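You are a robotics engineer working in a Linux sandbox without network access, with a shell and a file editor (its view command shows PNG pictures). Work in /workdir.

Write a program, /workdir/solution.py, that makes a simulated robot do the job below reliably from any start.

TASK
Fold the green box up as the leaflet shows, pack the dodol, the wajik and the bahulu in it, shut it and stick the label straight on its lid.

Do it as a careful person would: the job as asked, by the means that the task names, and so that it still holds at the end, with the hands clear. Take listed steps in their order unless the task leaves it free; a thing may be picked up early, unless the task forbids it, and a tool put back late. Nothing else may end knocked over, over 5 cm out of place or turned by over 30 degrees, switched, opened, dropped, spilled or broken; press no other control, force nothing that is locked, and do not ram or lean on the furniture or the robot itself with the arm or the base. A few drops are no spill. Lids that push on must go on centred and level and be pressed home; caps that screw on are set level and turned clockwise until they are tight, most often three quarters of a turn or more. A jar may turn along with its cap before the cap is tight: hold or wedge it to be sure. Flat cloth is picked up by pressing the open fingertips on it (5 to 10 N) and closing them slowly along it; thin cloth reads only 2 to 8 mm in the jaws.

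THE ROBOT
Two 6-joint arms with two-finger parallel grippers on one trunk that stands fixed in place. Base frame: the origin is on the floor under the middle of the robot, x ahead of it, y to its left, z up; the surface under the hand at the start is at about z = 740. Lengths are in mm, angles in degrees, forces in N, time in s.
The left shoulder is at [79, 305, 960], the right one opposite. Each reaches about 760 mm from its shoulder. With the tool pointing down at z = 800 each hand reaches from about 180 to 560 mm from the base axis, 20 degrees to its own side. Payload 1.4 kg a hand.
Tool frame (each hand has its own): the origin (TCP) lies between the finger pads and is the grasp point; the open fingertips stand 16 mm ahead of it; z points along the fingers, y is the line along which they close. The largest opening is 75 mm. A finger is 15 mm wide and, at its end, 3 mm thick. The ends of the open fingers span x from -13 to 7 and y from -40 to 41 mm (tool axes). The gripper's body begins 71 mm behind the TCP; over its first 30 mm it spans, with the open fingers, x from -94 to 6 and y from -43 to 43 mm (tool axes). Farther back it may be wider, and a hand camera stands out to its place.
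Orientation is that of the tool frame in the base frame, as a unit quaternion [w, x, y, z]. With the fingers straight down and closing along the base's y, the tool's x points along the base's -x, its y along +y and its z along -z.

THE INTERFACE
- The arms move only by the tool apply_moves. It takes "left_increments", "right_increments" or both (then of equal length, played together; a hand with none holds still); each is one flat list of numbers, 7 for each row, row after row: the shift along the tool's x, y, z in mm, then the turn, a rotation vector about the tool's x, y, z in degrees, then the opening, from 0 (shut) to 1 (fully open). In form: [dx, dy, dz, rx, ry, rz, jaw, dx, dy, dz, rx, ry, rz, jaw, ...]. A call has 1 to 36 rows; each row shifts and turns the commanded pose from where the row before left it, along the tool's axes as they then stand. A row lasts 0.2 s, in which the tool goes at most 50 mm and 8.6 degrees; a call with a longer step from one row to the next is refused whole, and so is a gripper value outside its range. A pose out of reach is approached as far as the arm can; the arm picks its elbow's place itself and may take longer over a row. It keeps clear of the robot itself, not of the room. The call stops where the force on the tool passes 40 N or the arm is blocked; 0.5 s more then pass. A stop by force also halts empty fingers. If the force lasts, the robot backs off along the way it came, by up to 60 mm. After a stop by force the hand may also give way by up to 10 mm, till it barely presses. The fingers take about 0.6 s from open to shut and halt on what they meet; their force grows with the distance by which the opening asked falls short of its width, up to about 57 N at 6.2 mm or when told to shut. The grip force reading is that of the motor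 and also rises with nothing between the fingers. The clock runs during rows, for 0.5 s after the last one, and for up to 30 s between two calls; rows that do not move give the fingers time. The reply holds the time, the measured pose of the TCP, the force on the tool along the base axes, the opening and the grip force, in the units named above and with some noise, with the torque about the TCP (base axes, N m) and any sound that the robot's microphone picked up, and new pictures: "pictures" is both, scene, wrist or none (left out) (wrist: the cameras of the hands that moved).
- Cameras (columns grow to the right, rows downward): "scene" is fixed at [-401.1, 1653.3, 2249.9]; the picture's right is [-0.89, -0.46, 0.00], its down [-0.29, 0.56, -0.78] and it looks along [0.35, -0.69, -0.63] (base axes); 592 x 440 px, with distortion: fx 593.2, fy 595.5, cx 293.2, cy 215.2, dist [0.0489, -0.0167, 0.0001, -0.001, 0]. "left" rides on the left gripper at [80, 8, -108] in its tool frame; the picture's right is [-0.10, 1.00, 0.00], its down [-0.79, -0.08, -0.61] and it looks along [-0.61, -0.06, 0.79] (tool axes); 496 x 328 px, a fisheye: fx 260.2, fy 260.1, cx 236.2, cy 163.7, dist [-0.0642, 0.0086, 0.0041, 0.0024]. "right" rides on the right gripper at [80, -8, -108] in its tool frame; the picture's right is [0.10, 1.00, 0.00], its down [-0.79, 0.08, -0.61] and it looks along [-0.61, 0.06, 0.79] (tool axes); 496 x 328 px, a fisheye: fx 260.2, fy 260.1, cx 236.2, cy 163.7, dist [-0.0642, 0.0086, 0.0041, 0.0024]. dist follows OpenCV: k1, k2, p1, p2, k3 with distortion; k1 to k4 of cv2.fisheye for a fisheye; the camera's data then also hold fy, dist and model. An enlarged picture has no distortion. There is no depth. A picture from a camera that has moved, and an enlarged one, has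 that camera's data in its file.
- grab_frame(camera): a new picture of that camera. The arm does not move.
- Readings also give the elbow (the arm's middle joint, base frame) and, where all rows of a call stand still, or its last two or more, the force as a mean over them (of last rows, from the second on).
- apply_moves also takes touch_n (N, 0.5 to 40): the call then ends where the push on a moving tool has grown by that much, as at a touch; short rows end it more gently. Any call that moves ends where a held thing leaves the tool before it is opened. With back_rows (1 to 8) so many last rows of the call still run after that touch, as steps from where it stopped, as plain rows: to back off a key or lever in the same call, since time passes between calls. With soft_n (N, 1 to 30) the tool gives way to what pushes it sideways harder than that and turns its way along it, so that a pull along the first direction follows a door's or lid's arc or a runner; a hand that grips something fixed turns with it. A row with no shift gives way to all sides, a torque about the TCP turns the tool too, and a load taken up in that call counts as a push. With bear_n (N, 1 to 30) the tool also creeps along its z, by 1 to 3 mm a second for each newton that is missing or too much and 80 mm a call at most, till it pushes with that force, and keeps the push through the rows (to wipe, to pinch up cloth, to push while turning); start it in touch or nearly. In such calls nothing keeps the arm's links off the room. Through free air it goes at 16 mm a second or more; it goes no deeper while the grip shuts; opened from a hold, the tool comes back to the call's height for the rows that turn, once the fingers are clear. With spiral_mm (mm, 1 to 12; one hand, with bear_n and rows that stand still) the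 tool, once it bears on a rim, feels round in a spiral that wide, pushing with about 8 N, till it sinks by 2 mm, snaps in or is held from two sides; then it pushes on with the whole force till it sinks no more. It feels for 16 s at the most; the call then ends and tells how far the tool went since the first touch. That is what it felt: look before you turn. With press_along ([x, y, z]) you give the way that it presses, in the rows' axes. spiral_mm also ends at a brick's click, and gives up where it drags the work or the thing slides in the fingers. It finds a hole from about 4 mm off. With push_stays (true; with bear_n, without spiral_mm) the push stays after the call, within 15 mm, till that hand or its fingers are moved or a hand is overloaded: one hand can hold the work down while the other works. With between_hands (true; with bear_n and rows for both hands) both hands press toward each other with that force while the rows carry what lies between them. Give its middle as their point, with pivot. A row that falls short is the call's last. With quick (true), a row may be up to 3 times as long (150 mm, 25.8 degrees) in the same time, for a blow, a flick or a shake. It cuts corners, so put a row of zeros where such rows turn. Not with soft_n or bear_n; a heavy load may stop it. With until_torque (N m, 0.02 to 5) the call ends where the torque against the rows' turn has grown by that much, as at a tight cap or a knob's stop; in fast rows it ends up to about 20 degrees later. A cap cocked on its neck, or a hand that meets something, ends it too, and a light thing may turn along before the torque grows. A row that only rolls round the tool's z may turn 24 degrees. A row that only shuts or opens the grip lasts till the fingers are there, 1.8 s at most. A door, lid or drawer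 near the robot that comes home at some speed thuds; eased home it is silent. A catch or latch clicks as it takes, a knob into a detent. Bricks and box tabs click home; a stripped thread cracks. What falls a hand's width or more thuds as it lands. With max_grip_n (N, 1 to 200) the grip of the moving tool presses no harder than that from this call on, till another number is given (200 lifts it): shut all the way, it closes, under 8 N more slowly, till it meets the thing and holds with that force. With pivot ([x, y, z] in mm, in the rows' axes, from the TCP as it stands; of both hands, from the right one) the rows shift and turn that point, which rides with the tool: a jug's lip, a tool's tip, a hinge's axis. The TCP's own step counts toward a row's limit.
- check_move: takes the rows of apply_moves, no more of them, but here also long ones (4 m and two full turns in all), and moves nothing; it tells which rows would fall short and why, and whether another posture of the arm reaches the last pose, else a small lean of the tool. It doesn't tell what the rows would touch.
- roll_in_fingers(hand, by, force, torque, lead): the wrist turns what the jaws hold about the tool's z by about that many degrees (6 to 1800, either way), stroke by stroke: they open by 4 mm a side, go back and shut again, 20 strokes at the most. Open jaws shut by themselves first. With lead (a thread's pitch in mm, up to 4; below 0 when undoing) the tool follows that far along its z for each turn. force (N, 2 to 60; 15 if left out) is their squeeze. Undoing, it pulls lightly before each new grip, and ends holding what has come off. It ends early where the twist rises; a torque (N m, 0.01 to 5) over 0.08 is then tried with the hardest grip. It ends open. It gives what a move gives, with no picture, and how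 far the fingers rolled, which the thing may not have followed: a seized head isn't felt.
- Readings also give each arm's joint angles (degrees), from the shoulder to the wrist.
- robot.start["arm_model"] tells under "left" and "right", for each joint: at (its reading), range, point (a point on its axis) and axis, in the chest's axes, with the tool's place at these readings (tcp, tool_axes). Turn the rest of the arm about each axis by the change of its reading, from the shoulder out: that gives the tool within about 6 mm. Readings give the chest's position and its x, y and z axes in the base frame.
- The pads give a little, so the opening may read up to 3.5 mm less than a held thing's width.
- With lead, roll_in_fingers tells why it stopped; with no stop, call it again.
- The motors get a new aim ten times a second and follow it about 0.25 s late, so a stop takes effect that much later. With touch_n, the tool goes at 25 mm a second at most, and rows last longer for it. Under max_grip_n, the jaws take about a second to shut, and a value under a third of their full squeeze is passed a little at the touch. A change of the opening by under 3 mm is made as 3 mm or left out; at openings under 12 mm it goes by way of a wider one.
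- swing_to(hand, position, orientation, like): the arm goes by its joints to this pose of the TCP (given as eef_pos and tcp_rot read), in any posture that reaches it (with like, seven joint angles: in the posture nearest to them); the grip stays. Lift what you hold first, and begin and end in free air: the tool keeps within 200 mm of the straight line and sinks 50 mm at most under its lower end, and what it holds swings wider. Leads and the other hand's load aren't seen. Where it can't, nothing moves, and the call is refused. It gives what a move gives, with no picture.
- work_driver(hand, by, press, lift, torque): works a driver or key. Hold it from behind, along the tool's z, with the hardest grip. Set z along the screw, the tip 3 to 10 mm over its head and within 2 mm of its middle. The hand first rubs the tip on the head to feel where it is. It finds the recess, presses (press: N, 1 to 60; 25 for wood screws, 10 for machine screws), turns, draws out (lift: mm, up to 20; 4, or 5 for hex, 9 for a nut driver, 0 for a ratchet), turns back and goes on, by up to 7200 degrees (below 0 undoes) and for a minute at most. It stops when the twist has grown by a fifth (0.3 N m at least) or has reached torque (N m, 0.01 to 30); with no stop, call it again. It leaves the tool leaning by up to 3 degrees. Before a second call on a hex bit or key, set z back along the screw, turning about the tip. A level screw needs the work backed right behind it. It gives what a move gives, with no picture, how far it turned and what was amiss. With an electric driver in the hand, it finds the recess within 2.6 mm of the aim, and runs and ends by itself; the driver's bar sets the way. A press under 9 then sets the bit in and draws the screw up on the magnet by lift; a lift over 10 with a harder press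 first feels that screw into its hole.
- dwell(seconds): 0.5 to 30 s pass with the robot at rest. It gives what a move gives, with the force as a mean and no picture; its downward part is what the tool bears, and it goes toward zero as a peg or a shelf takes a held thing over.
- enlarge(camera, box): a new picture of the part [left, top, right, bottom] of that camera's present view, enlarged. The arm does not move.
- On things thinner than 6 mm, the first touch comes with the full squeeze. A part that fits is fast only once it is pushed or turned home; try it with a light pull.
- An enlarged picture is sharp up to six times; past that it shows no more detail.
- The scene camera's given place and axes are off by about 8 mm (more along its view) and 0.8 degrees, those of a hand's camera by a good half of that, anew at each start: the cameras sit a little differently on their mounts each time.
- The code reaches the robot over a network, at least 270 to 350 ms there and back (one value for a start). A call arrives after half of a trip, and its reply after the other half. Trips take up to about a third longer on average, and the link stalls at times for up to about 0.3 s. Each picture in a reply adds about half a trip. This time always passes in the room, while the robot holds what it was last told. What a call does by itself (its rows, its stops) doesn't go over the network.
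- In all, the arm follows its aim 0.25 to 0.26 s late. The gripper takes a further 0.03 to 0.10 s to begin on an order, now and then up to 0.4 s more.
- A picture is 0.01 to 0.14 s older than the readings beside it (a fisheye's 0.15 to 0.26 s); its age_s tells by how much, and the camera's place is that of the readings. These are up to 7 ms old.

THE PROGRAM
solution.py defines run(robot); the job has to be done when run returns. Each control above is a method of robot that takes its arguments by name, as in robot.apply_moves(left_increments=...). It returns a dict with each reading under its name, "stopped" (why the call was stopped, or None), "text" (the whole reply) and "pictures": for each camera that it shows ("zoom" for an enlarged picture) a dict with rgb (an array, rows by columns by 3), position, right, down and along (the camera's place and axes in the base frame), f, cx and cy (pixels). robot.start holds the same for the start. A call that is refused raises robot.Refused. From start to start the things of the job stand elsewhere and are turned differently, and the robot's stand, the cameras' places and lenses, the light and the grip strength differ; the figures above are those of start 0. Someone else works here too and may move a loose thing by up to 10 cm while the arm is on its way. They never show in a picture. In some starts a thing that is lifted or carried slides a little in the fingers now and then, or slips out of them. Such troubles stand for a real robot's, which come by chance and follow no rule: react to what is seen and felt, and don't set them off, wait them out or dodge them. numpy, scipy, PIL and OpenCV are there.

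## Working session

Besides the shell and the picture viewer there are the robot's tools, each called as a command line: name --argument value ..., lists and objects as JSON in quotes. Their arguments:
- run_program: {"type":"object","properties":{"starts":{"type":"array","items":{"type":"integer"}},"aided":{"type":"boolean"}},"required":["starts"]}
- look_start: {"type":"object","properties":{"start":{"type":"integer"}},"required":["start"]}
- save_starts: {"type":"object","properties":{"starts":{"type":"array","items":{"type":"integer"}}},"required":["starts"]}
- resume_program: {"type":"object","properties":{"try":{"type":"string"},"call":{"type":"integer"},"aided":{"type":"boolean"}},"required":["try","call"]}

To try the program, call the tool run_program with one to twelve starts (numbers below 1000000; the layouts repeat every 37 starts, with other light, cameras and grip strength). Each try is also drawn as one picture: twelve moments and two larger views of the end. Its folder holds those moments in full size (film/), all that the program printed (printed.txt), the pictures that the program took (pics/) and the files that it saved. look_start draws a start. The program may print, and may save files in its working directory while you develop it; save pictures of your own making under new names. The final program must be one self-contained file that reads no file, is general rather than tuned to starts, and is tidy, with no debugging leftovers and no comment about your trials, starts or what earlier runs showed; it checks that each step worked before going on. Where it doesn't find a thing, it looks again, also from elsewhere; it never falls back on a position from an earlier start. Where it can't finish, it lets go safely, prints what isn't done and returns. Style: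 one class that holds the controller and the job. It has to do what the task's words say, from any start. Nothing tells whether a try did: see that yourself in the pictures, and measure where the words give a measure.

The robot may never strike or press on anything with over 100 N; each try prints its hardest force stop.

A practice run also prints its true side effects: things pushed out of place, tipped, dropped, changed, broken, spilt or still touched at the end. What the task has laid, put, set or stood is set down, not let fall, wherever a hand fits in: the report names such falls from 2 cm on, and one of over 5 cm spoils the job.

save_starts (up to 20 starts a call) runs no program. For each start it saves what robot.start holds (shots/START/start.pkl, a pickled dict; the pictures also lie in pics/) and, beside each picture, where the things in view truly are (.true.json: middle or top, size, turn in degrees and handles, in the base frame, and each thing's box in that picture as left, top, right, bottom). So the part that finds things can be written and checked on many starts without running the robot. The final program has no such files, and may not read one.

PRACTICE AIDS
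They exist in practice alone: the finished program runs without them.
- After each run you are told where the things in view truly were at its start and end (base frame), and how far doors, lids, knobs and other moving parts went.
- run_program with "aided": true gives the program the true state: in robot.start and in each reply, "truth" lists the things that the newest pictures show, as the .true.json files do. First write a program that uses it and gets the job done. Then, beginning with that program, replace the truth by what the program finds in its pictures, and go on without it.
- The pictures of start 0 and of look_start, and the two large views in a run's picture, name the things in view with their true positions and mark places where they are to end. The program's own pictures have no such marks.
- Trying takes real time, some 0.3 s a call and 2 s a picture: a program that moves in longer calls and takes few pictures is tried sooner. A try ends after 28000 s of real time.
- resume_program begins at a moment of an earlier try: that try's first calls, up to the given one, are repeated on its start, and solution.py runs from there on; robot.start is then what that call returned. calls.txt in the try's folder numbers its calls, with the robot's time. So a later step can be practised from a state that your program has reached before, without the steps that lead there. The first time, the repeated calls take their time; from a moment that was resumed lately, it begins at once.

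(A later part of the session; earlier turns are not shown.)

View /workdir/runs/037_start13/film.png

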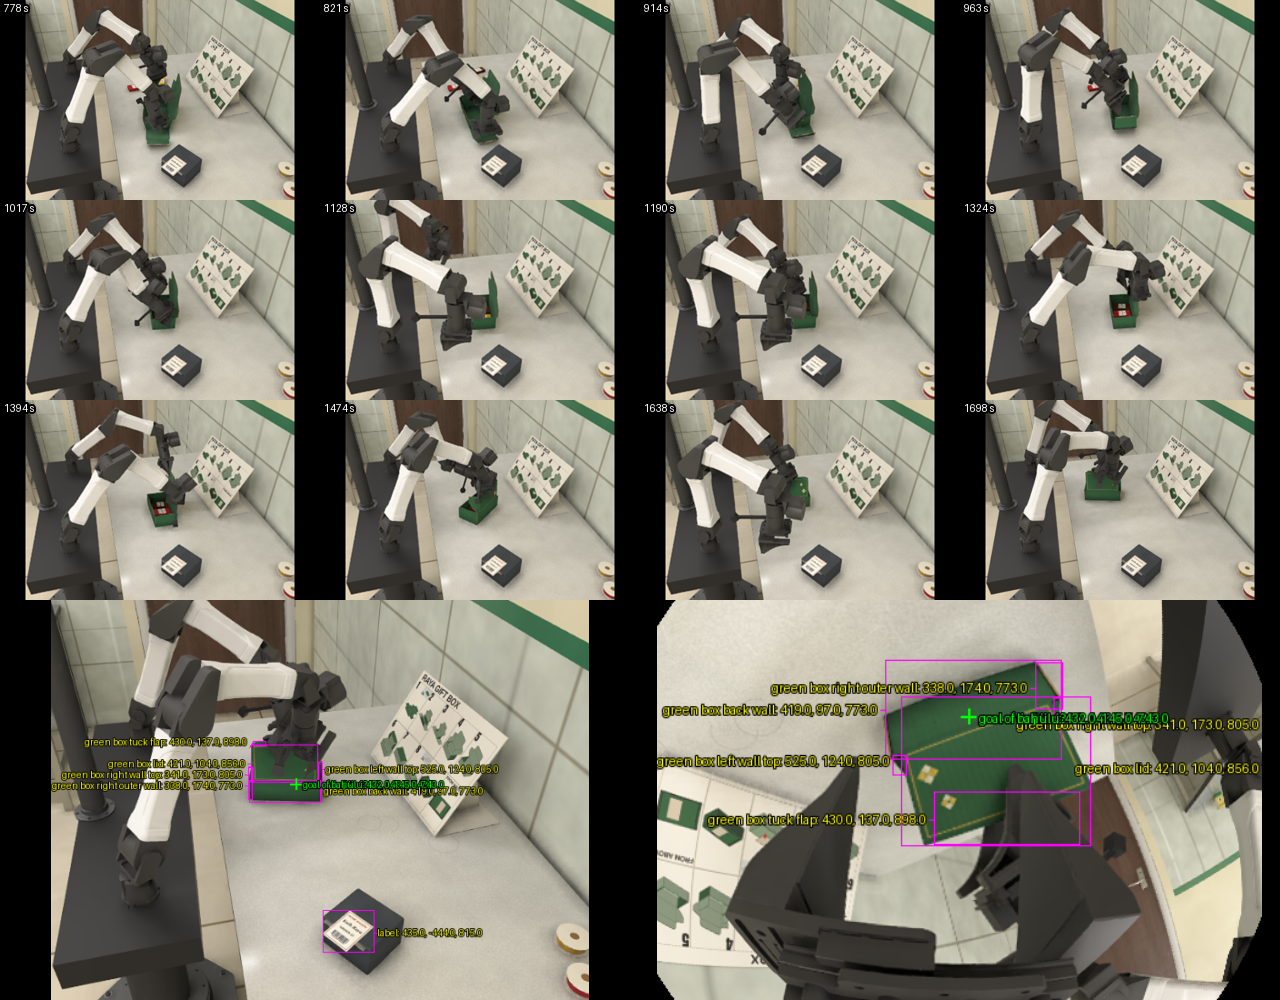

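```bash
cd /workdir && cat cl.sh sm.sh && wc -l runs/037_start13/out.txt && ./sm.sh runs/037_start13/out.txt | cut -c1-260 | head -120; ls runs/037_start13 | head -60
```

```text
#!/bin/bash
# cl.sh file from to : compact log (first hand only)
sed -n "${2:-1},${3:-9999}p" $1 | sed 's/; the commanded.*//; s/ (hand on something outside)//; s/stopped in //; s/ | [lr] tip[^|]*g[0-9]* B/ B/2; s/\(| [lr] tip[^|]*\)| [lr] tip.* g[0-9]* /\1/; s/ rbe=.*//; s/  */ /g' | uniq -c | cut -c6-${4:-210}
#!/bin/bash
# sm.sh file: one line per step
python3 - "$@" <<'PY'
import sys,re
for f in sys.argv[1:]:
    print('#',f); cur=''; n=0
    for l in open(f):
        l=l.rstrip()
        if l.startswith('==='):
            print(cur[:260]); m=re.match(r'=== (.*) by (\w)\w+ t=(\d+)\S* cost (\S+) along (\[.*?\]) box (\[.*?\])(.*)',l); cur=f"{m[3]} {m[1]} {m[2]} {re.sub(r'[.]\d','',' '.join((m[6]+m[7]).split()))}"; n=None
        elif re.match(r'\[\d+\] (near|pinch|first|over)',l) and n is None: n=re.match(r'\[(\d+)',l)[1]; cur+=f' c{n}'
        elif 'look' in l and '~' in l and 'NEW' in l: cur+=' | '+' '.join(re.findall(r'\w+=\S+\)',l))
        elif 'NONE' in l: cur+=' NONE'
        elif any(k in l for k in ('SNAG','SIM ','STOPPED','SOUND','Error','DONE')): cur+=' !'+' '.join(l.split()).replace('SIM ','')[:70]
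    print(cur[:400])
PY
254 runs/037_start13/out.txt
# runs/037_start13/out.txt

778 slide by front l [ 464 -57 -102] to [444 -40 -86] c238 | front=84(84) lfe=72(80)
797 roll left l [451 -42 -86. ] c246 !STOPPED stopped in row 8 (left hand): the held thing left the tool; th !STOPPED stopped in row 6 (left hand): the held thing left the tool; th !STOPPED stopped in row 3 (left hand): the held thing left the tool; th !SOUND 
880 fold right inner from 56 to 112 r [452 -40 -86. ] !STOPPED stopped in row 11 (right hand): the held thing left the tool;  c275 | lt=81(88) li=99(91) rt=2(-1) ri=51(53)
904 slide by front l [453 -35 -87] to [493 -55 -95] c285 | front=90(91) lfe=84(90) lbe=84(90) lt=81(88) li=99(91) rt=2(-1)
923 raise right r [488 -54 -95] c294 | lfe=84(90) lbe=84(89) lt=81(88) li=100(92) rfe=74(84) rbe=67(90) ro=46(90) ri=52(41)
962 roll right r [486. -52 -96] c308 !SOUND heard click, click | lfe=84(90) rt=81(85) ri=99(94) !TRAY DONE
1050 put the dodol l [485 -55 -96] c346 | lfe=84(90) rt=82(85) ri=100(94)
1101 put the wajik l [486 -54 -96] c373 | lfe=84(90) rt=81(85) ri=99(94)
1133 make room l [486 -54 -96] c390 | lfe=84(90) rt=81(85) ri=99(94)
1158 make room l [487 -55. -96] c400 | lfe=84(90) rt=81(85) ri=99(94)
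1183 make room l [487 -50 -96] c410 | lfe=84(90) rt=81(85) ri=99(94) !SNAG the bahulu is not in the fingers | lfe=84(90) ri=100(94)
1265 put the bahulu l [491 -51 -97. ] c455 | lfe=84(90) rfe=85(90) ri=102(94)
1287 bend left wing at -18 by tuck l [491 -50 -96] c468 | lfe=83(90) lw=90(91) rfe=85(90) ri=102(94)
1334 slide by front r [489 -51 -96. ] to [489 -31 -88. ] c480 | front=90(90) lfe=83(90) rfe=83(90) ri=102(95)
1356 bend right wing at -18 by tuck r [491 -35 -89] c488 | tuck=10(5) lfe=83(90) rfe=82(90) ri=102(95) rw=89(91)
1404 slide by front l [490 -32 -90] to [ 490 -32 -122] NONE c500 NONE | front=90(90) tuck=10(5) lfe=83(90) rfe=82(90) ri=102(95)
1431 bend tuck at -15 by left wing r [ 488 -35 -122] c511 | tuck=8(9) lfe=83(90) lt=90(86) rfe=83(90) ri=102(95)
1480 bend tuck at 0 by left wing r [ 480 0 -145] c525 | tuck=88(9) lfe=83(90) lt=89(86) rfe=83(90) ri=102(95)
1532 bend tuck at 0 by right wing r [ 482 25. -159] c541 | tuck=97(96) lfe=83(90) lt=89(86) rfe=83(90) ri=102(95)
1580 slide by front l [ 488 20 -163] to [448 60 172] c553 | front=93(90) lfe=83(90) lt=91(86) li=98(94) rfe=82(90) ri=102(95)
1605 shut the lid l [447 55 172. ] | front=93(90) tuck=94(81) lfe=83(90) lt=91(85) li=97(94) rfe=82(90) ri=102(95) !SNAG the box is not as it was | front=93(90) lid=-2(-0) lfe=83(90) lt=91(85) li=97(94) rfe=82(90) ri=102(95)
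1614 shut the lid l [448 24 178. ] c564 NONE NONE | lid=82(3) tuck=82(89) lfe=83(90) lt=91(85) li=97(94) rfe=82(90) ri=102(95) | lid=4(6) tuck=71(68) lfe=83(90) lt=91(85) li=97(94) rfe=82(90) ri=102(95)
1654 shut the lid l [ 451 105 -168] c587 NONE NONE | lid=82(8) tuck=75(102) lfe=83(90) lt=91(85) li=97(94) rfe=82(90) ri=102(96)
calls.txt
ck20_call234.pkl
ck21_call241.pkl
ck22_call270.pkl
ck23_call281.pkl
ck24_call288.pkl
ck25_call303.pkl
ck26_call328.pkl
ck27_call328.pkl
ck28_call353.pkl
ck29_call353.pkl
ck30_call385.pkl
ck31_call385.pkl
ck32_call395.pkl
ck33_call405.pkl
ck34_call415.pkl
ck35_call435.pkl
ck36_call463.pkl
ck37_call463.pkl
ck38_call476.pkl
ck39_call483.pkl
ck40_call496.pkl
ck41_call505.pkl
ck42_call519.pkl
ck43_call535.pkl
ck44_call549.pkl
ck45_call556.pkl
ck46_call561.pkl
ck47_call583.pkl
ck48_call606.pkl
film
film.png
log.pkl
out.txt
pics
printed.txt
solution.py
z0247.png
z0250.png
z0252.png
z0268.png
z0296.png
z0301.png
z0309.png
z0311.png
z0313.png
z0326.png
z0469.png
z0473.png
z0489.png
z0493.png
z0512.png
z0517.png
z0526.png
z0531.png
z0542.png
z0547.png
z0566.png
z0568.png
z0572.png
```

```bash
cd /workdir && ./cl.sh runs/037_start13/out.txt 1 125 230
```

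```text
 1 steps 20 fold
 1 === slide by front by left t=778.2 cost -33 along [ 0. 0. -10.] box [ 464.7 -57.1 -102.2] to [444.4 -40.3 -86.2]
 1  look left [237] hits 268 0.70 misfit 2 place [ 464. -57.6 -102.4] 0.1s
 1 [238] pinch t=792.4 | l tip[-72.3 -56.1 30.7] err[-0.8 -1.9 -4.6] F[-1.9 -2.5 2.9] w2.0 g56 B460,-65,741,-103,0 bw=76.8 fw=91.0 lbe=73.3 lfe=86.6 liw=53.7 llw=0.6 low=43.1
 1 [240] leave t=797.1 | l tip[-72.5 -52.1 81. ] err[-0.4 2. -4. ] F[ 1.6 1.5 -1. ] w34.2 g0 B452,-47,741,-87,0 bw=76.7 fw=84.2 lbe=73.2 lfe=79.6 liw=53.7 llw=0.6 low=43.1
 1  look left [241] hits 175 0.61 misfit 3 place [451.7 -42.2 -86. ] NEW front=84(84)~0.4 lfe=72(80)~1.8 0.4s
 1 steps 21 fold
 1 === roll left by left t=797.1 cost -64 along [ 3. 6.9 -6.5] box [451.7 -42.2 -86. ] 
 1  look left [243] hits 162 0.84 misfit 4 place [452.2 -42.3 -85.7] lfe=72(80)~2.5 0.1s
 1 [246] over t=815.0 | l tip[-85.6 29.7 55. ] err[-1.3 -1.9 -6.6] F[-0.6 -0.4 2.1] w62.2 g0 B452,-47,742,-87,0 lbe=87.2 lfe=87.9 liw=99.0 low=82.9 lwt=7.7
 1  STOPPED row 8 (left hand): the held thing left the tool
 1 [249] down t=820.9 | l tip[-85.3 35.4 30.9] err[-5.7 3.7 3. ] F[0.5 0.8 3.7] w41.2 g0 B457,-50,742,-88,0 lbe=89.9 lfe=90.0 liw=130.5 low=90.4 lwt=17.8
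 1 [251] squeeze t=824.2 | l tip[-93.1 34.9 27.3] err[2.3 7.8 7.5] F[1.9 3.5 1.5] w8.3 g55 B456,-50,742,-88,0 lbe=90.0 lfe=89.9 liw=123.4 low=90.5 lwt=55.9
 1 [253] f-6 t=826.8 | l tip[-91.4 29.4 16.6] err[4. 2.3 1.8] F[-1.3 -0.1 8.4] w14.6 g3 B456,-50,741,-88,0 lbe=89.9 lfe=89.9 liw=120.7 low=90.3 lwt=52.6
 1 [254] f-27 t=828.3 | l tip[-93.1 26.8 12.6] err[ 2.3 -0.3 -2.2] F[ 2.5 -2.7 26.9] w14.1 g0 B456,-50,741,-88,0 lbe=89.7 lfe=89.7 liw=117.6 low=90.1 lwt=56.4
 1 [255] wait10 t=839.2 | l tip[-93.6 25.9 10.3] err[ 1.8 -1.2 -4.5] F[ 3.1 -2.9 25.3] w14.1 g0 B456,-49,741,-88,0 lbe=89.4 lfe=89.4 liw=109.3 low=89.7 lwt=65.3
 1 [256] f-37 t=840.3 | l tip[-93.7 25.1 6.9] err[ 1.7 -2. -7.9] F[ 4.1 -3.3 31.4] w14.0 g0 B456,-49,741,-88,0 lbe=89.4 lfe=89.4 liw=106.9 low=89.6 lwt=67.9
 1 [257] f-27 t=842.4 | l tip[-83.9 34.1 27.4] err[11.5 7. 12.6] F[ 0.3 0.5 -0.9] w14.6 g1 B458,-51,743,-88,1 lbe=89.5 lfe=89.5 liw=106.7 low=89.6 lwt=67.5
 1 [258] wait6 t=849.3 | l tip[-83.9 34. 27.7] err[11.5 6.9 12.9] F[-0.6 0.9 -0.8] w14.4 g1 B458,-51,744,-88,1 lbe=89.4 lfe=89.4 liw=108.6 low=89.6 lwt=65.5
 1 [259] f-37 t=850.4 | l tip[-87.8 31.8 22.2] err[7.6 4.7 7.5] F[-0.1 -0.4 1.6] w14.3 g1 B455,-49,741,-87,0 lbe=89.5 lfe=89.5 liw=109.4 low=89.7 lwt=65.2
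 1 [260] f-27 t=851.9 | l tip[-85. 33.1 25.9] err[10.4 6. 11.2] F[ 0.3 1. -1.4] w14.4 g1 B457,-51,743,-88,1 lbe=89.5 lfe=89.5 liw=110.0 low=89.7 lwt=64.2
 1 [261] wait6 t=858.8 | l tip[-84.8 33.1 26.3] err[10.6 6. 11.6] F[-0.6 -0.2 -1.2] w14.4 g1 B457,-51,743,-88,1 lbe=89.5 lfe=89.5 liw=110.5 low=89.7 lwt=63.6
 1  STOPPED row 6 (left hand): the held thing left the tool
 1  STOPPED row 3 (left hand): the held thing left the tool
 1 [264] f-13 t=865.7 | l tip[-96. 20.1 14.2] err[-0.6 -7. -0.6] F[-0.2 -4.1 16.4] w9.7 g1 B449,-48,741,-87,0 lbe=89.7 lfe=89.7 liw=113.0 low=90.1 lwt=66.5
 1 [265] f-27 t=867.2 | l tip[-97. 17.7 8.4] err[-1.6 -9.4 -6.4] F[ 0.7 -7.1 27.6] w9.7 g0 B449,-48,741,-87,0 lbe=89.7 lfe=89.7 liw=110.3 low=90.1 lwt=69.6
 1  SOUND heard click, click
 1  TEXT heard: click, click
 1 [266] wait6 t=874.1 | l tip[-97.5 18. 6.9] err[-2.1 -9.1 -7.9] F[ 1.6 -5.3 26.1] w9.5 g0 B449,-48,741,-87,0 lbe=89.4 lfe=89.4 liw=99.2 low=89.6 lwt=81.2
 1 TABS roll left clicks 2 t 874.1
 1 [267] leave t=877.4 | l tip[-96.4 25.9 92.8] err[-1. -1.1 -2. ] F[-0.5 0.2 -0.9] w30.4 g0 B449,-48,742,-87,0 lbe=89.4 liw=91.3 llw=0.6 low=89.5 lwt=88.1
 1  look left [270] hits 174 0.71 misfit 2 place [452.5 -40.1 -86. ] NEW back=88(77)~0.8 lt=81(88)~3.0 li=99(91)~3.3 0.1s
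 1 steps 22 fold
 1 === fold right inner from 56 to 112 by right t=880.0 cost -9 along [-4.2 6.7 -6.1] box [452.5 -40.1 -86. ] 
 1  ANCHOR right False [-0.2 -0.1 -0.1 -0.5 0.9 0.5] 2.2000000000000455
 1  look right [273] hits 199 0.72 misfit 3 place [452.1 -41. -86.3] lt=81(88)~2.8 li=99(91)~3.3 0.3s
 1  STOPPED row 11 (right hand): the held thing left the tool
 1 [275] pinch t=892.9 | r tip[183.7 -5.6 27. ] err[ -6.4 -10. -3.5] F[-1.5 -1.6 5.7] w2.1 g55 B448,-40,742,-87,0 lbe=89.5 lfe=89.4 liw=91.3 llw=0.6 low=89.5 lwt=88.1 rfe=75.5 riw=48.0 rwt=4.5
 1 [276] over t=895.8 | r tip[150.2 -7. 34.4] err[-1.8 -1.5 -0.4] F[ 1.5 -0.9 5.5] w2.1 g56 B444,-39,743,-86,2 lbe=89.5 lfe=89.4 liw=91.3 llw=0.6 low=89.5 lwt=88.1
 1 [277] back t=898.5 | r tip[182.4 -7. 28. ] err[-1.3 -1.4 1.1] F[ 0.7 -2.5 6.4] w2.1 g56 B452,-41,742,-89,1 lbe=89.5 lfe=89.4 liw=91.3 llw=0.6 low=89.5 lwt=88.1 rfe=75.5 riw=54.7 rwt=-1.2
 1 [278] leave t=900.9 | r tip[214.6 -5.6 72.9] err[-0.5 0.2 0.8] F[-0.8 0.2 -1.5] w34.2 g0 B452,-41,741,-89,0 bw=88.0 lbe=89.5 lfe=89.4 liw=91.3 llw=0.6 low=89.5 lwt=88.0 l=-0.9 riw=52.9 rwt=-1.1
 1  ANCHOR right False [0. 0.1 0.1 0.6 0. 0.1] 1.2000000000000455
 1  look right [281] hits 253 0.72 misfit 1 place [453.4 -35.8 -87.8] NEW lt=81(88)~2.6 li=99(91)~2.9 rt=2(-1)~2.8 ri=51(53)~2.7 0.4s
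 1 steps 23 fold
 1 === slide by front by left t=904.5 cost -33 along [ 0. 0. -10.] box [453.4 -35.8 -87.8] to [493.4 -55.6 -95.8]
 1  ANCHOR left False [ 0. 0. 0. 0. -0.1 -0. ] 5.7000000000000455
 1  look left [284] hits 188 0.63 misfit 11 place [452.3 -36.3 -87.9] lfe=84(89)~0.9 lbe=84(90)~0.8 lt=81(88)~3.0 li=99(91)~3.3 rt=2(-1)~3.0 0.6s
 1 [285] pinch t=918.7 | l tip[-73.1 -56.2 31. ] err[-0.9 -0.8 -3.6] F[-1.3 -1.3 2.7] w2.0 g55 B449,-45,741,-89,0 fw=90.0 lbe=89.5 lfe=89.5 liw=91.3 low=89.6 lwt=88.0 rfe=75.5 riw=52.8 rwt=-1.1
 1 [287] leave t=923.6 | l tip[-71.6 -53.8 85.1] err[ 0.4 0.3 -0.9] F[2. 3.4 0. ] w34.2 g0 B486,-62,741,-96,0 fw=91.1 lbe=89.5 lfe=89.5 liw=91.4 llw=0.6 low=89.6 lwt=87.9 rfe=75.5 riw=52.7
 1  look left [288] hits 186 0.64 misfit 2 place [488.1 -54.7 -95.3] NEW front=90(91)~1.8 lfe=84(90)~1.4 lbe=84(90)~0.8 lt=81(88)~3.0 li=99(91)~3.3 rt=2(-1)~3.0 0.8s
 1 steps 24 fold
 1 === raise right by right t=923.6 cost -60 along [-0.1 6.4 -7.7] box [488.1 -54.7 -95.3] 
 1  look right [291] hits 254 0.79 misfit 1 place [487.9 -55.6 -95.4] lfe=84(90)~2.2 lbe=84(90)~1.2 lt=81(88)~2.8 li=99(91)~3.0 0.3s
 1 [294] pinch t=945.3 | r tip[172.4 -33. 23. ] err[ 3.4 -15.7 -13.2] F[-1.6 2.7 0.6] w2.1 g56 B486,-63,742,-96,0 lbe=89.5 lfe=89.5 liw=92.5 llw=0.6 low=89.7 lwt=88.0 rfe=75.5 riw=82.7 row=1.7 rwt=5.6
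 1 [295] over t=949.0 | r tip[118.1 -41.5 85. ] err[21.7 -8.8 -6.7] F[ 4.6 -0.1 6.1] w2.1 g56 B483,-61,742,-98,1 lbe=89.5 lfe=89.5 liw=91.5 llw=0.6 low=89.7 lwt=89.0 rfe=86.9 riw=35.1 row=68.5
 1 [300] leave t=959.8 | r tip[131.2 -32.3 133.1] err[0.3 0.5 0.9] F[ 1.1 0. -0.5] w34.2 g0 B485,-60,742,-97,0 fw=87.6 lbe=89.5 liw=91.5 llw=0.6 low=89.9 lwt=89.0 rfe=84.0 riw=41.4 rlw=1.2 rwt=1.3
 1  look right [303] hits 254 0.68 misfit 2 place [486. -52.5 -96.2] NEW lfe=84(90)~2.5 lbe=84(89)~2.5 lt=81(88)~2.4 li=100(92)~2.3 rfe=74(84)~1.5
 1  INSPECT True {'right inner': (52, 41)}
 1 steps 25 fold
 1 === roll right by right t=962.9 cost -70 along [-3. 6.9 -6.5] box [486. -52.5 -96.2] 
 1  look right [305] hits 121 0.74 misfit 1 place [486.2 -53.3 -96.2] lfe=84(90)~2.0
 1 [308] over t=975.8 | r tip[85.9 30.2 58.5] err[ 1.7 -1.5 -4.1] F[ 0.3 -2.2 1.7] w62.2 g0 B484,-61,741,-97,0 lbe=89.5 liw=93.2 low=90.0 lwt=87.2
 1 [310] down t=980.0 | r tip[91.6 29.4 24.7] err[12. -2.3 -4.3] F[-0.1 -0.9 2.6] w41.3 g0 B484,-61,741,-97,0 lbe=89.5 liw=93.2 low=90.0 lwt=87.2
 1 [312] squeeze t=983.2 | r tip[97.9 29.2 20.8] err[2.5 2. 0. ] F[-0.8 2.9 0.5] w8.3 g52 B484,-61,742,-97,0 lbe=89.5 liw=93.2 llw=0.6 low=90.0 lwt=87.2
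 1 [314] f-6 t=985.7 | r tip[95.9 26.5 17.4] err[ 0.4 -0.7 1.6] F[-0.1 -0.2 9.6] w14.4 g1 B484,-61,741,-97,0 lbe=89.5 liw=93.2 llw=0.6 low=90.0 lwt=87.2
 1 [315] f-27 t=987.3 | r tip[97.7 25.5 11.6] err[ 2.3 -1.7 -4.2] F[-0.7 -4.9 27.6] w14.1 g0 B484,-61,741,-97,0 lbe=89.5 liw=93.2 llw=0.6 low=89.9 lwt=87.2
 1 [316] wait10 t=998.2 | r tip[98.3 24.8 11.1] err[ 2.8 -2.4 -4.7] F[-0.1 -5.9 27.3] w14.3 g0 B484,-61,741,-97,0 lbe=89.5 liw=93.2 llw=0.6 low=89.9 lwt=87.2
 1 [317] f-37 t=999.3 | r tip[98.5 23.8 10.8] err[ 3.1 -3.4 -5. ] F[-0.5 -8.6 38. ] w14.4 g1 B484,-61,741,-97,0 lbe=89.5 liw=93.2 llw=0.6 low=89.9 lwt=87.2
 1 [318] f-27 t=1000.9 | r tip[97.7 25.9 11.8] err[ 2.2 -1.3 -4. ] F[ 0.7 -7.8 31. ] w14.4 g0 B484,-61,741,-97,0 lbe=89.5 liw=93.2 llw=0.6 low=89.9 lwt=87.2
 1 [319] wait6 t=1007.7 | r tip[97.9 25.4 11.5] err[ 2.5 -1.8 -4.3] F[ 0.3 -4.3 28.3] w14.4 g1 B484,-61,741,-97,0 lbe=89.5 liw=93.2 llw=0.6 low=89.9 lwt=87.2
 1 [320] f-37 t=1008.8 | r tip[98.5 23.7 10.2] err[ 3. -3.5 -5.6] F[-0.6 -7.6 36.5] w14.4 g1 B484,-61,741,-97,0 lbe=89.5 liw=93.2 llw=0.6 low=89.9 lwt=87.2
 1 [321] f-27 t=1010.2 | r tip[97.4 26.6 11.8] err[ 1.9 -0.6 -3.9] F[-0.1 -7.5 30.1] w14.6 g1 B484,-61,741,-97,0 lbe=89.5 liw=93.2 llw=0.6 low=89.8 lwt=87.2
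 1 [322] wait6 t=1017.1 | r tip[97.3 26.7 12. ] err[ 1.8 -0.5 -3.8] F[ 0.9 -5.6 28.6] w14.6 g2 B484,-61,741,-97,0 lbe=89.5 liw=93.2 llw=0.6 low=89.9 lwt=87.2
 1 [323] f-13 t=1020.8 | r tip[98.4 28.6 15.9] err[2.9 1.4 0.1] F[-0.9 -1.6 12.1] w9.5 g0 B484,-60,741,-97,0 lbe=89.5 liw=93.3 llw=0.6 low=90.0 lwt=87.2
 1  SOUND heard click, click
 1  TEXT heard: click, click
 1 [324] f-27 t=1022.2 | r tip[99.1 26.9 11.4] err[ 3.6 -0.3 -4.4] F[-1.4 -4.6 26.3] w9.5 g0 B484,-60,741,-97,0 lbe=89.5 liw=93.3 llw=0.6 low=90.0 lwt=87.2
 1 TABS roll right clicks 2 t 1022.2
 1 [325] leave t=1025.5 | r tip[96. 27.5 95.6] err[ 0.5 0.4 -0.2] F[-0.2 -0.2 -1.3] w30.4 g0 B484,-60,741,-97,0 lbe=89.5 liw=93.3 low=90.0 lwt=87.2
 1  look right [328] hits 200 0.74 misfit 2 place [485.2 -55.8 -96.6] NEW lfe=84(90)~2.5 rt=81(85)~2.5 ri=99(94)~2.5 0.1s
 1 steps 26 fold
 1 TRAY DONE
 1 steps 27 dodol
 1 [333] near t=1040.3 | l tip[-453.2 31.8 23.1] err[-1. -0. -0.6] F[-0.5 -0.9 0.7] w67.8 g0 B484,-60,741,-97,0 bw=88.9 fw=88.9
 1 [335] down t=1043.1 | l tip[-451.5 31.9 2.2] err[0.6 0.1 2.4] F[ 0.9 -2.2 5.8] w67.8 g0 B484,-60,741,-97,0 bw=88.9 fw=88.9
 1 [338] jaw t=1046.6 | l tip[-451.3 32.4 2.8] err[0.8 0.6 3. ] F[-1. -0.1 -0.4] w56.6 g0 B484,-60,741,-97,0 bw=88.9 fw=88.9
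 1 [341] up t=1050.6 | l tip[-450.9 29. 49.5] err[ 1.3 -2.8 -5.3] F[-0.4 -0.7 -2.2] w45.6 g5 B484,-60,741,-97,0 bw=88.9 fw=88.9
 1 === put the dodol by left t=1050.6 cost -21 along [ 0. 5.2 -8.6] box [485.2 -55.8 -96.6] 
 1  look left [344] hits 325 0.76 misfit 2 place [485.1 -54.3 -96.8] lfe=84(90)~2.5 rt=81(85)~1.8 ri=99(94)~1.8 0.1s
 1 [346] near t=1062.9 | l tip[-37.2 -3.1 21.6] err[-2.4 -4.3 -5.4] F[ 0.5 1.3 -0.7] w45.6 g5 B484,-60,741,-97,0 bw=88.9 fw=88.9 lbe=89.5 liw=93.4 llw=0.6 low=89.6 lwt=85.9 rfe=89.5 riw=94.3
 1 [348] down t=1065.9 | l tip[-33.9 2.6 6.4] err[ 0.8 -0.5 3.4] F[ 0.3 -1.5 3.4] w45.8 g5 B485,-61,741,-97,0 bw=88.9 fw=89.0 lbe=89.5 liw=93.4 low=89.6 lwt=85.9 rfe=89.5 riw=94.3 row=89.6
 1 [350] jaw t=1068.8 | l tip[-33.3 3.5 7.1] err[1.4 0.4 4.2] F[ 0.6 -0.3 1.8] w54.7 g0 B485,-61,741,-97,0 bw=89.0 fw=89.1 lbe=89.5 liw=93.4 low=89.6 lwt=85.9 rfe=89.5 riw=94.3 row=89.6
 1 [351] up t=1071.1 | l tip[-37.1 -34.9 91. ] err[-2.1 -2.1 -4. ] F[1.3 1.5 0. ] w54.7 g0 B485,-61,741,-97,0 bw=89.0 fw=89.1 lbe=89.5 liw=93.4 llw=0.6 low=89.6 lwt=85.9 rwt=85.0 tf=3.9
 1  look left [353] hits 315 0.78 misfit 0 place [486.7 -54.9 -96.7] NEW lfe=84(90)~2.5 rt=82(85)~1.8 ri=100(94)~1.8 0.1s
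 1 steps 28 dodol
 1  thing label far 999 at [ 440.9 -443.8] -57 off [ 2.9 -5.9] -1.0
 1  thing feeder far 999 at [ 474.4 -422. ] -57 off [ 3.2 -8.7] -1.0
 1  thing bahulu far 295 at [395.9 228.3] 98 off [1.4 0.8] -0.4
 1  thing wajik far 285 at [560.1 255. ] 163 off [-1.7 -0.4] 0.7
 1  thing dodol far 0 at [495.2 -23.8] 82 off [-1.7 0.1] -1.2
 1 steps 29 wajik
 1  look left [355] hits 261 0.79 misfit 0 place [486.7 -54.8 -96.6] lfe=84(90)~2.5 rt=81(85)~1.8 ri=99(94)~1.8 0.1s
 1 [360] near t=1090.0 | l tip[-311.9 35.6 24.2] err[0.8 0.6 0.4] F[-0.3 -0. 0.9] w67.8 g0 B485,-61,741,-97,0 bw=89.0 fw=89.1 lbe=89.5 liw=93.4 llw=0.6 low=89.6 lwt=85.9 tf=3.9
 1 [363] down t=1093.9 | l tip[-313.2 35.8 3.1] err[-0.5 0.8 3.4] F[ 0.6 -0. 4.4] w67.8 g0 B485,-61,741,-97,0 bw=89.0 fw=89.1 lbe=89.5 liw=93.4 llw=0.6 low=89.6 lwt=85.9 tf=3.9
 1 [366] jaw t=1097.4 | l tip[-313.4 36.4 3. ] err[-0.7 1.4 3.2] F[-0.1 -3.8 0.4] w57.3 g0 B485,-61,741,-97,0 bw=89.0 fw=89.1 lbe=89.5 liw=93.4 llw=0.6 low=89.6 lwt=85.9 tf=3.9
 1 [369] up t=1101.2 | l tip[-313.7 36.2 50.6] err[-1. 1.3 -4.1] F[ 0.2 2.4 -1.8] w45.6 g6 B485,-61,741,-97,0 bw=89.0 fw=89.1 lbe=89.5 liw=93.4 llw=0.6 low=89.6 lwt=85.9 tf=3.9
 1 === put the wajik by left t=1101.2 cost -22 along [ 0. 5.2 -8.6] box [486.7 -54.8 -96.6] 
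 1  look left [371] hits 265 0.66 misfit 3 place [485.9 -54.4 -96.5] lfe=84(90)~2.5 rt=82(85)~2.1 ri=100(94)~2.1 0.4s
 1 [373] near t=1109.8 | l tip[30.3 -4.2 23.5] err[-3.3 -3.4 -3.7] F[ 1.4 0.8 -0.5] w45.6 g5 B485,-61,741,-97,0 bw=89.0 fw=89.1 liw=93.4 lwt=85.9
 1 [376] down t=1114.2 | l tip[33.4 -0.2 6.8] err[-0.2 -1.4 3.6] F[ 0.8 -1.1 3.5] w45.6 g5 B485,-61,741,-97,0 bw=89.0 fw=89.1 liw=93.4 low=89.6
 1 [378] jaw t=1116.8 | l tip[34.6 2. 6.7] err[1. 0.9 3.5] F[-1.8 -2.2 2. ] w54.7 g0 B485,-61,741,-97,0 bw=89.1 fw=89.2 liw=93.4 low=89.6
 1 [379] up t=1119.0 | l tip[ 32.7 -35. 92.2] err[-1.1 -0.4 -3. ] F[ 1.8 1.3 -1. ] w54.7 g0 B486,-61,741,-97,0 bw=89.1 fw=89.2 lwt=85.9
 1  look left [381] hits 240 0.69 misfit 1 place [486.3 -54.9 -96.4] NEW lfe=84(90)~2.5 rt=81(85)~1.8 ri=99(94)~1.8 0.2s
 1  look left [385] hits 289 0.72 misfit 1 place [485.8 -54.7 -96.4] lfe=84(90)~2.5 rt=82(85)~1.9 ri=100(94)~1.7 0.1s
 1 steps 30 wajik
 1  thing label far 999 at [ 440.9 -443.8] -57 off [ 2.9 -5.9] -1.0
 1  thing feeder far 999 at [ 474.4 -422. ] -57 off [ 3.2 -8.7] -1.0
 1  thing bahulu far 299 at [397.4 226.4] 98 off [-0.8 -0.5] -0.4
 1  thing dodol far 0 at [492.3 -25.7] 82 off [-3.9 2.7] -1.2
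 1  thing wajik far 0 at [482.7 -94.3] 84 off [-6.4 3.4] -0.5
 1 steps 31 bahulu
 1  look left [387] hits 292 0.73 misfit 2 place [486.3 -54.7 -96.3] lfe=84(90)~2.5 rt=82(85)~1.8 ri=100(94)~1.7 0.1s
 1 === make room by left t=1133.6 cost -20 along [ 0. 5.3 -8.5] box [486.3 -54.7 -96.3] 
 1  look left [389] hits 291 0.76 misfit 5 place [486.5 -53.9 -96.3] lfe=84(90)~2.5 rt=81(85)~1.8 ri=99(94)~1.7 0.1s
 1 [390] near t=1142.7 | l tip[ 1.4 -4.2 25.7] err[-0.4 0.5 1.1] F[-1.1 -1.7 0.2] w0.0 g43 B486,-61,741,-97,0 bw=89.1 fw=89.2 liw=93.4 low=89.6 lwt=85.9
```

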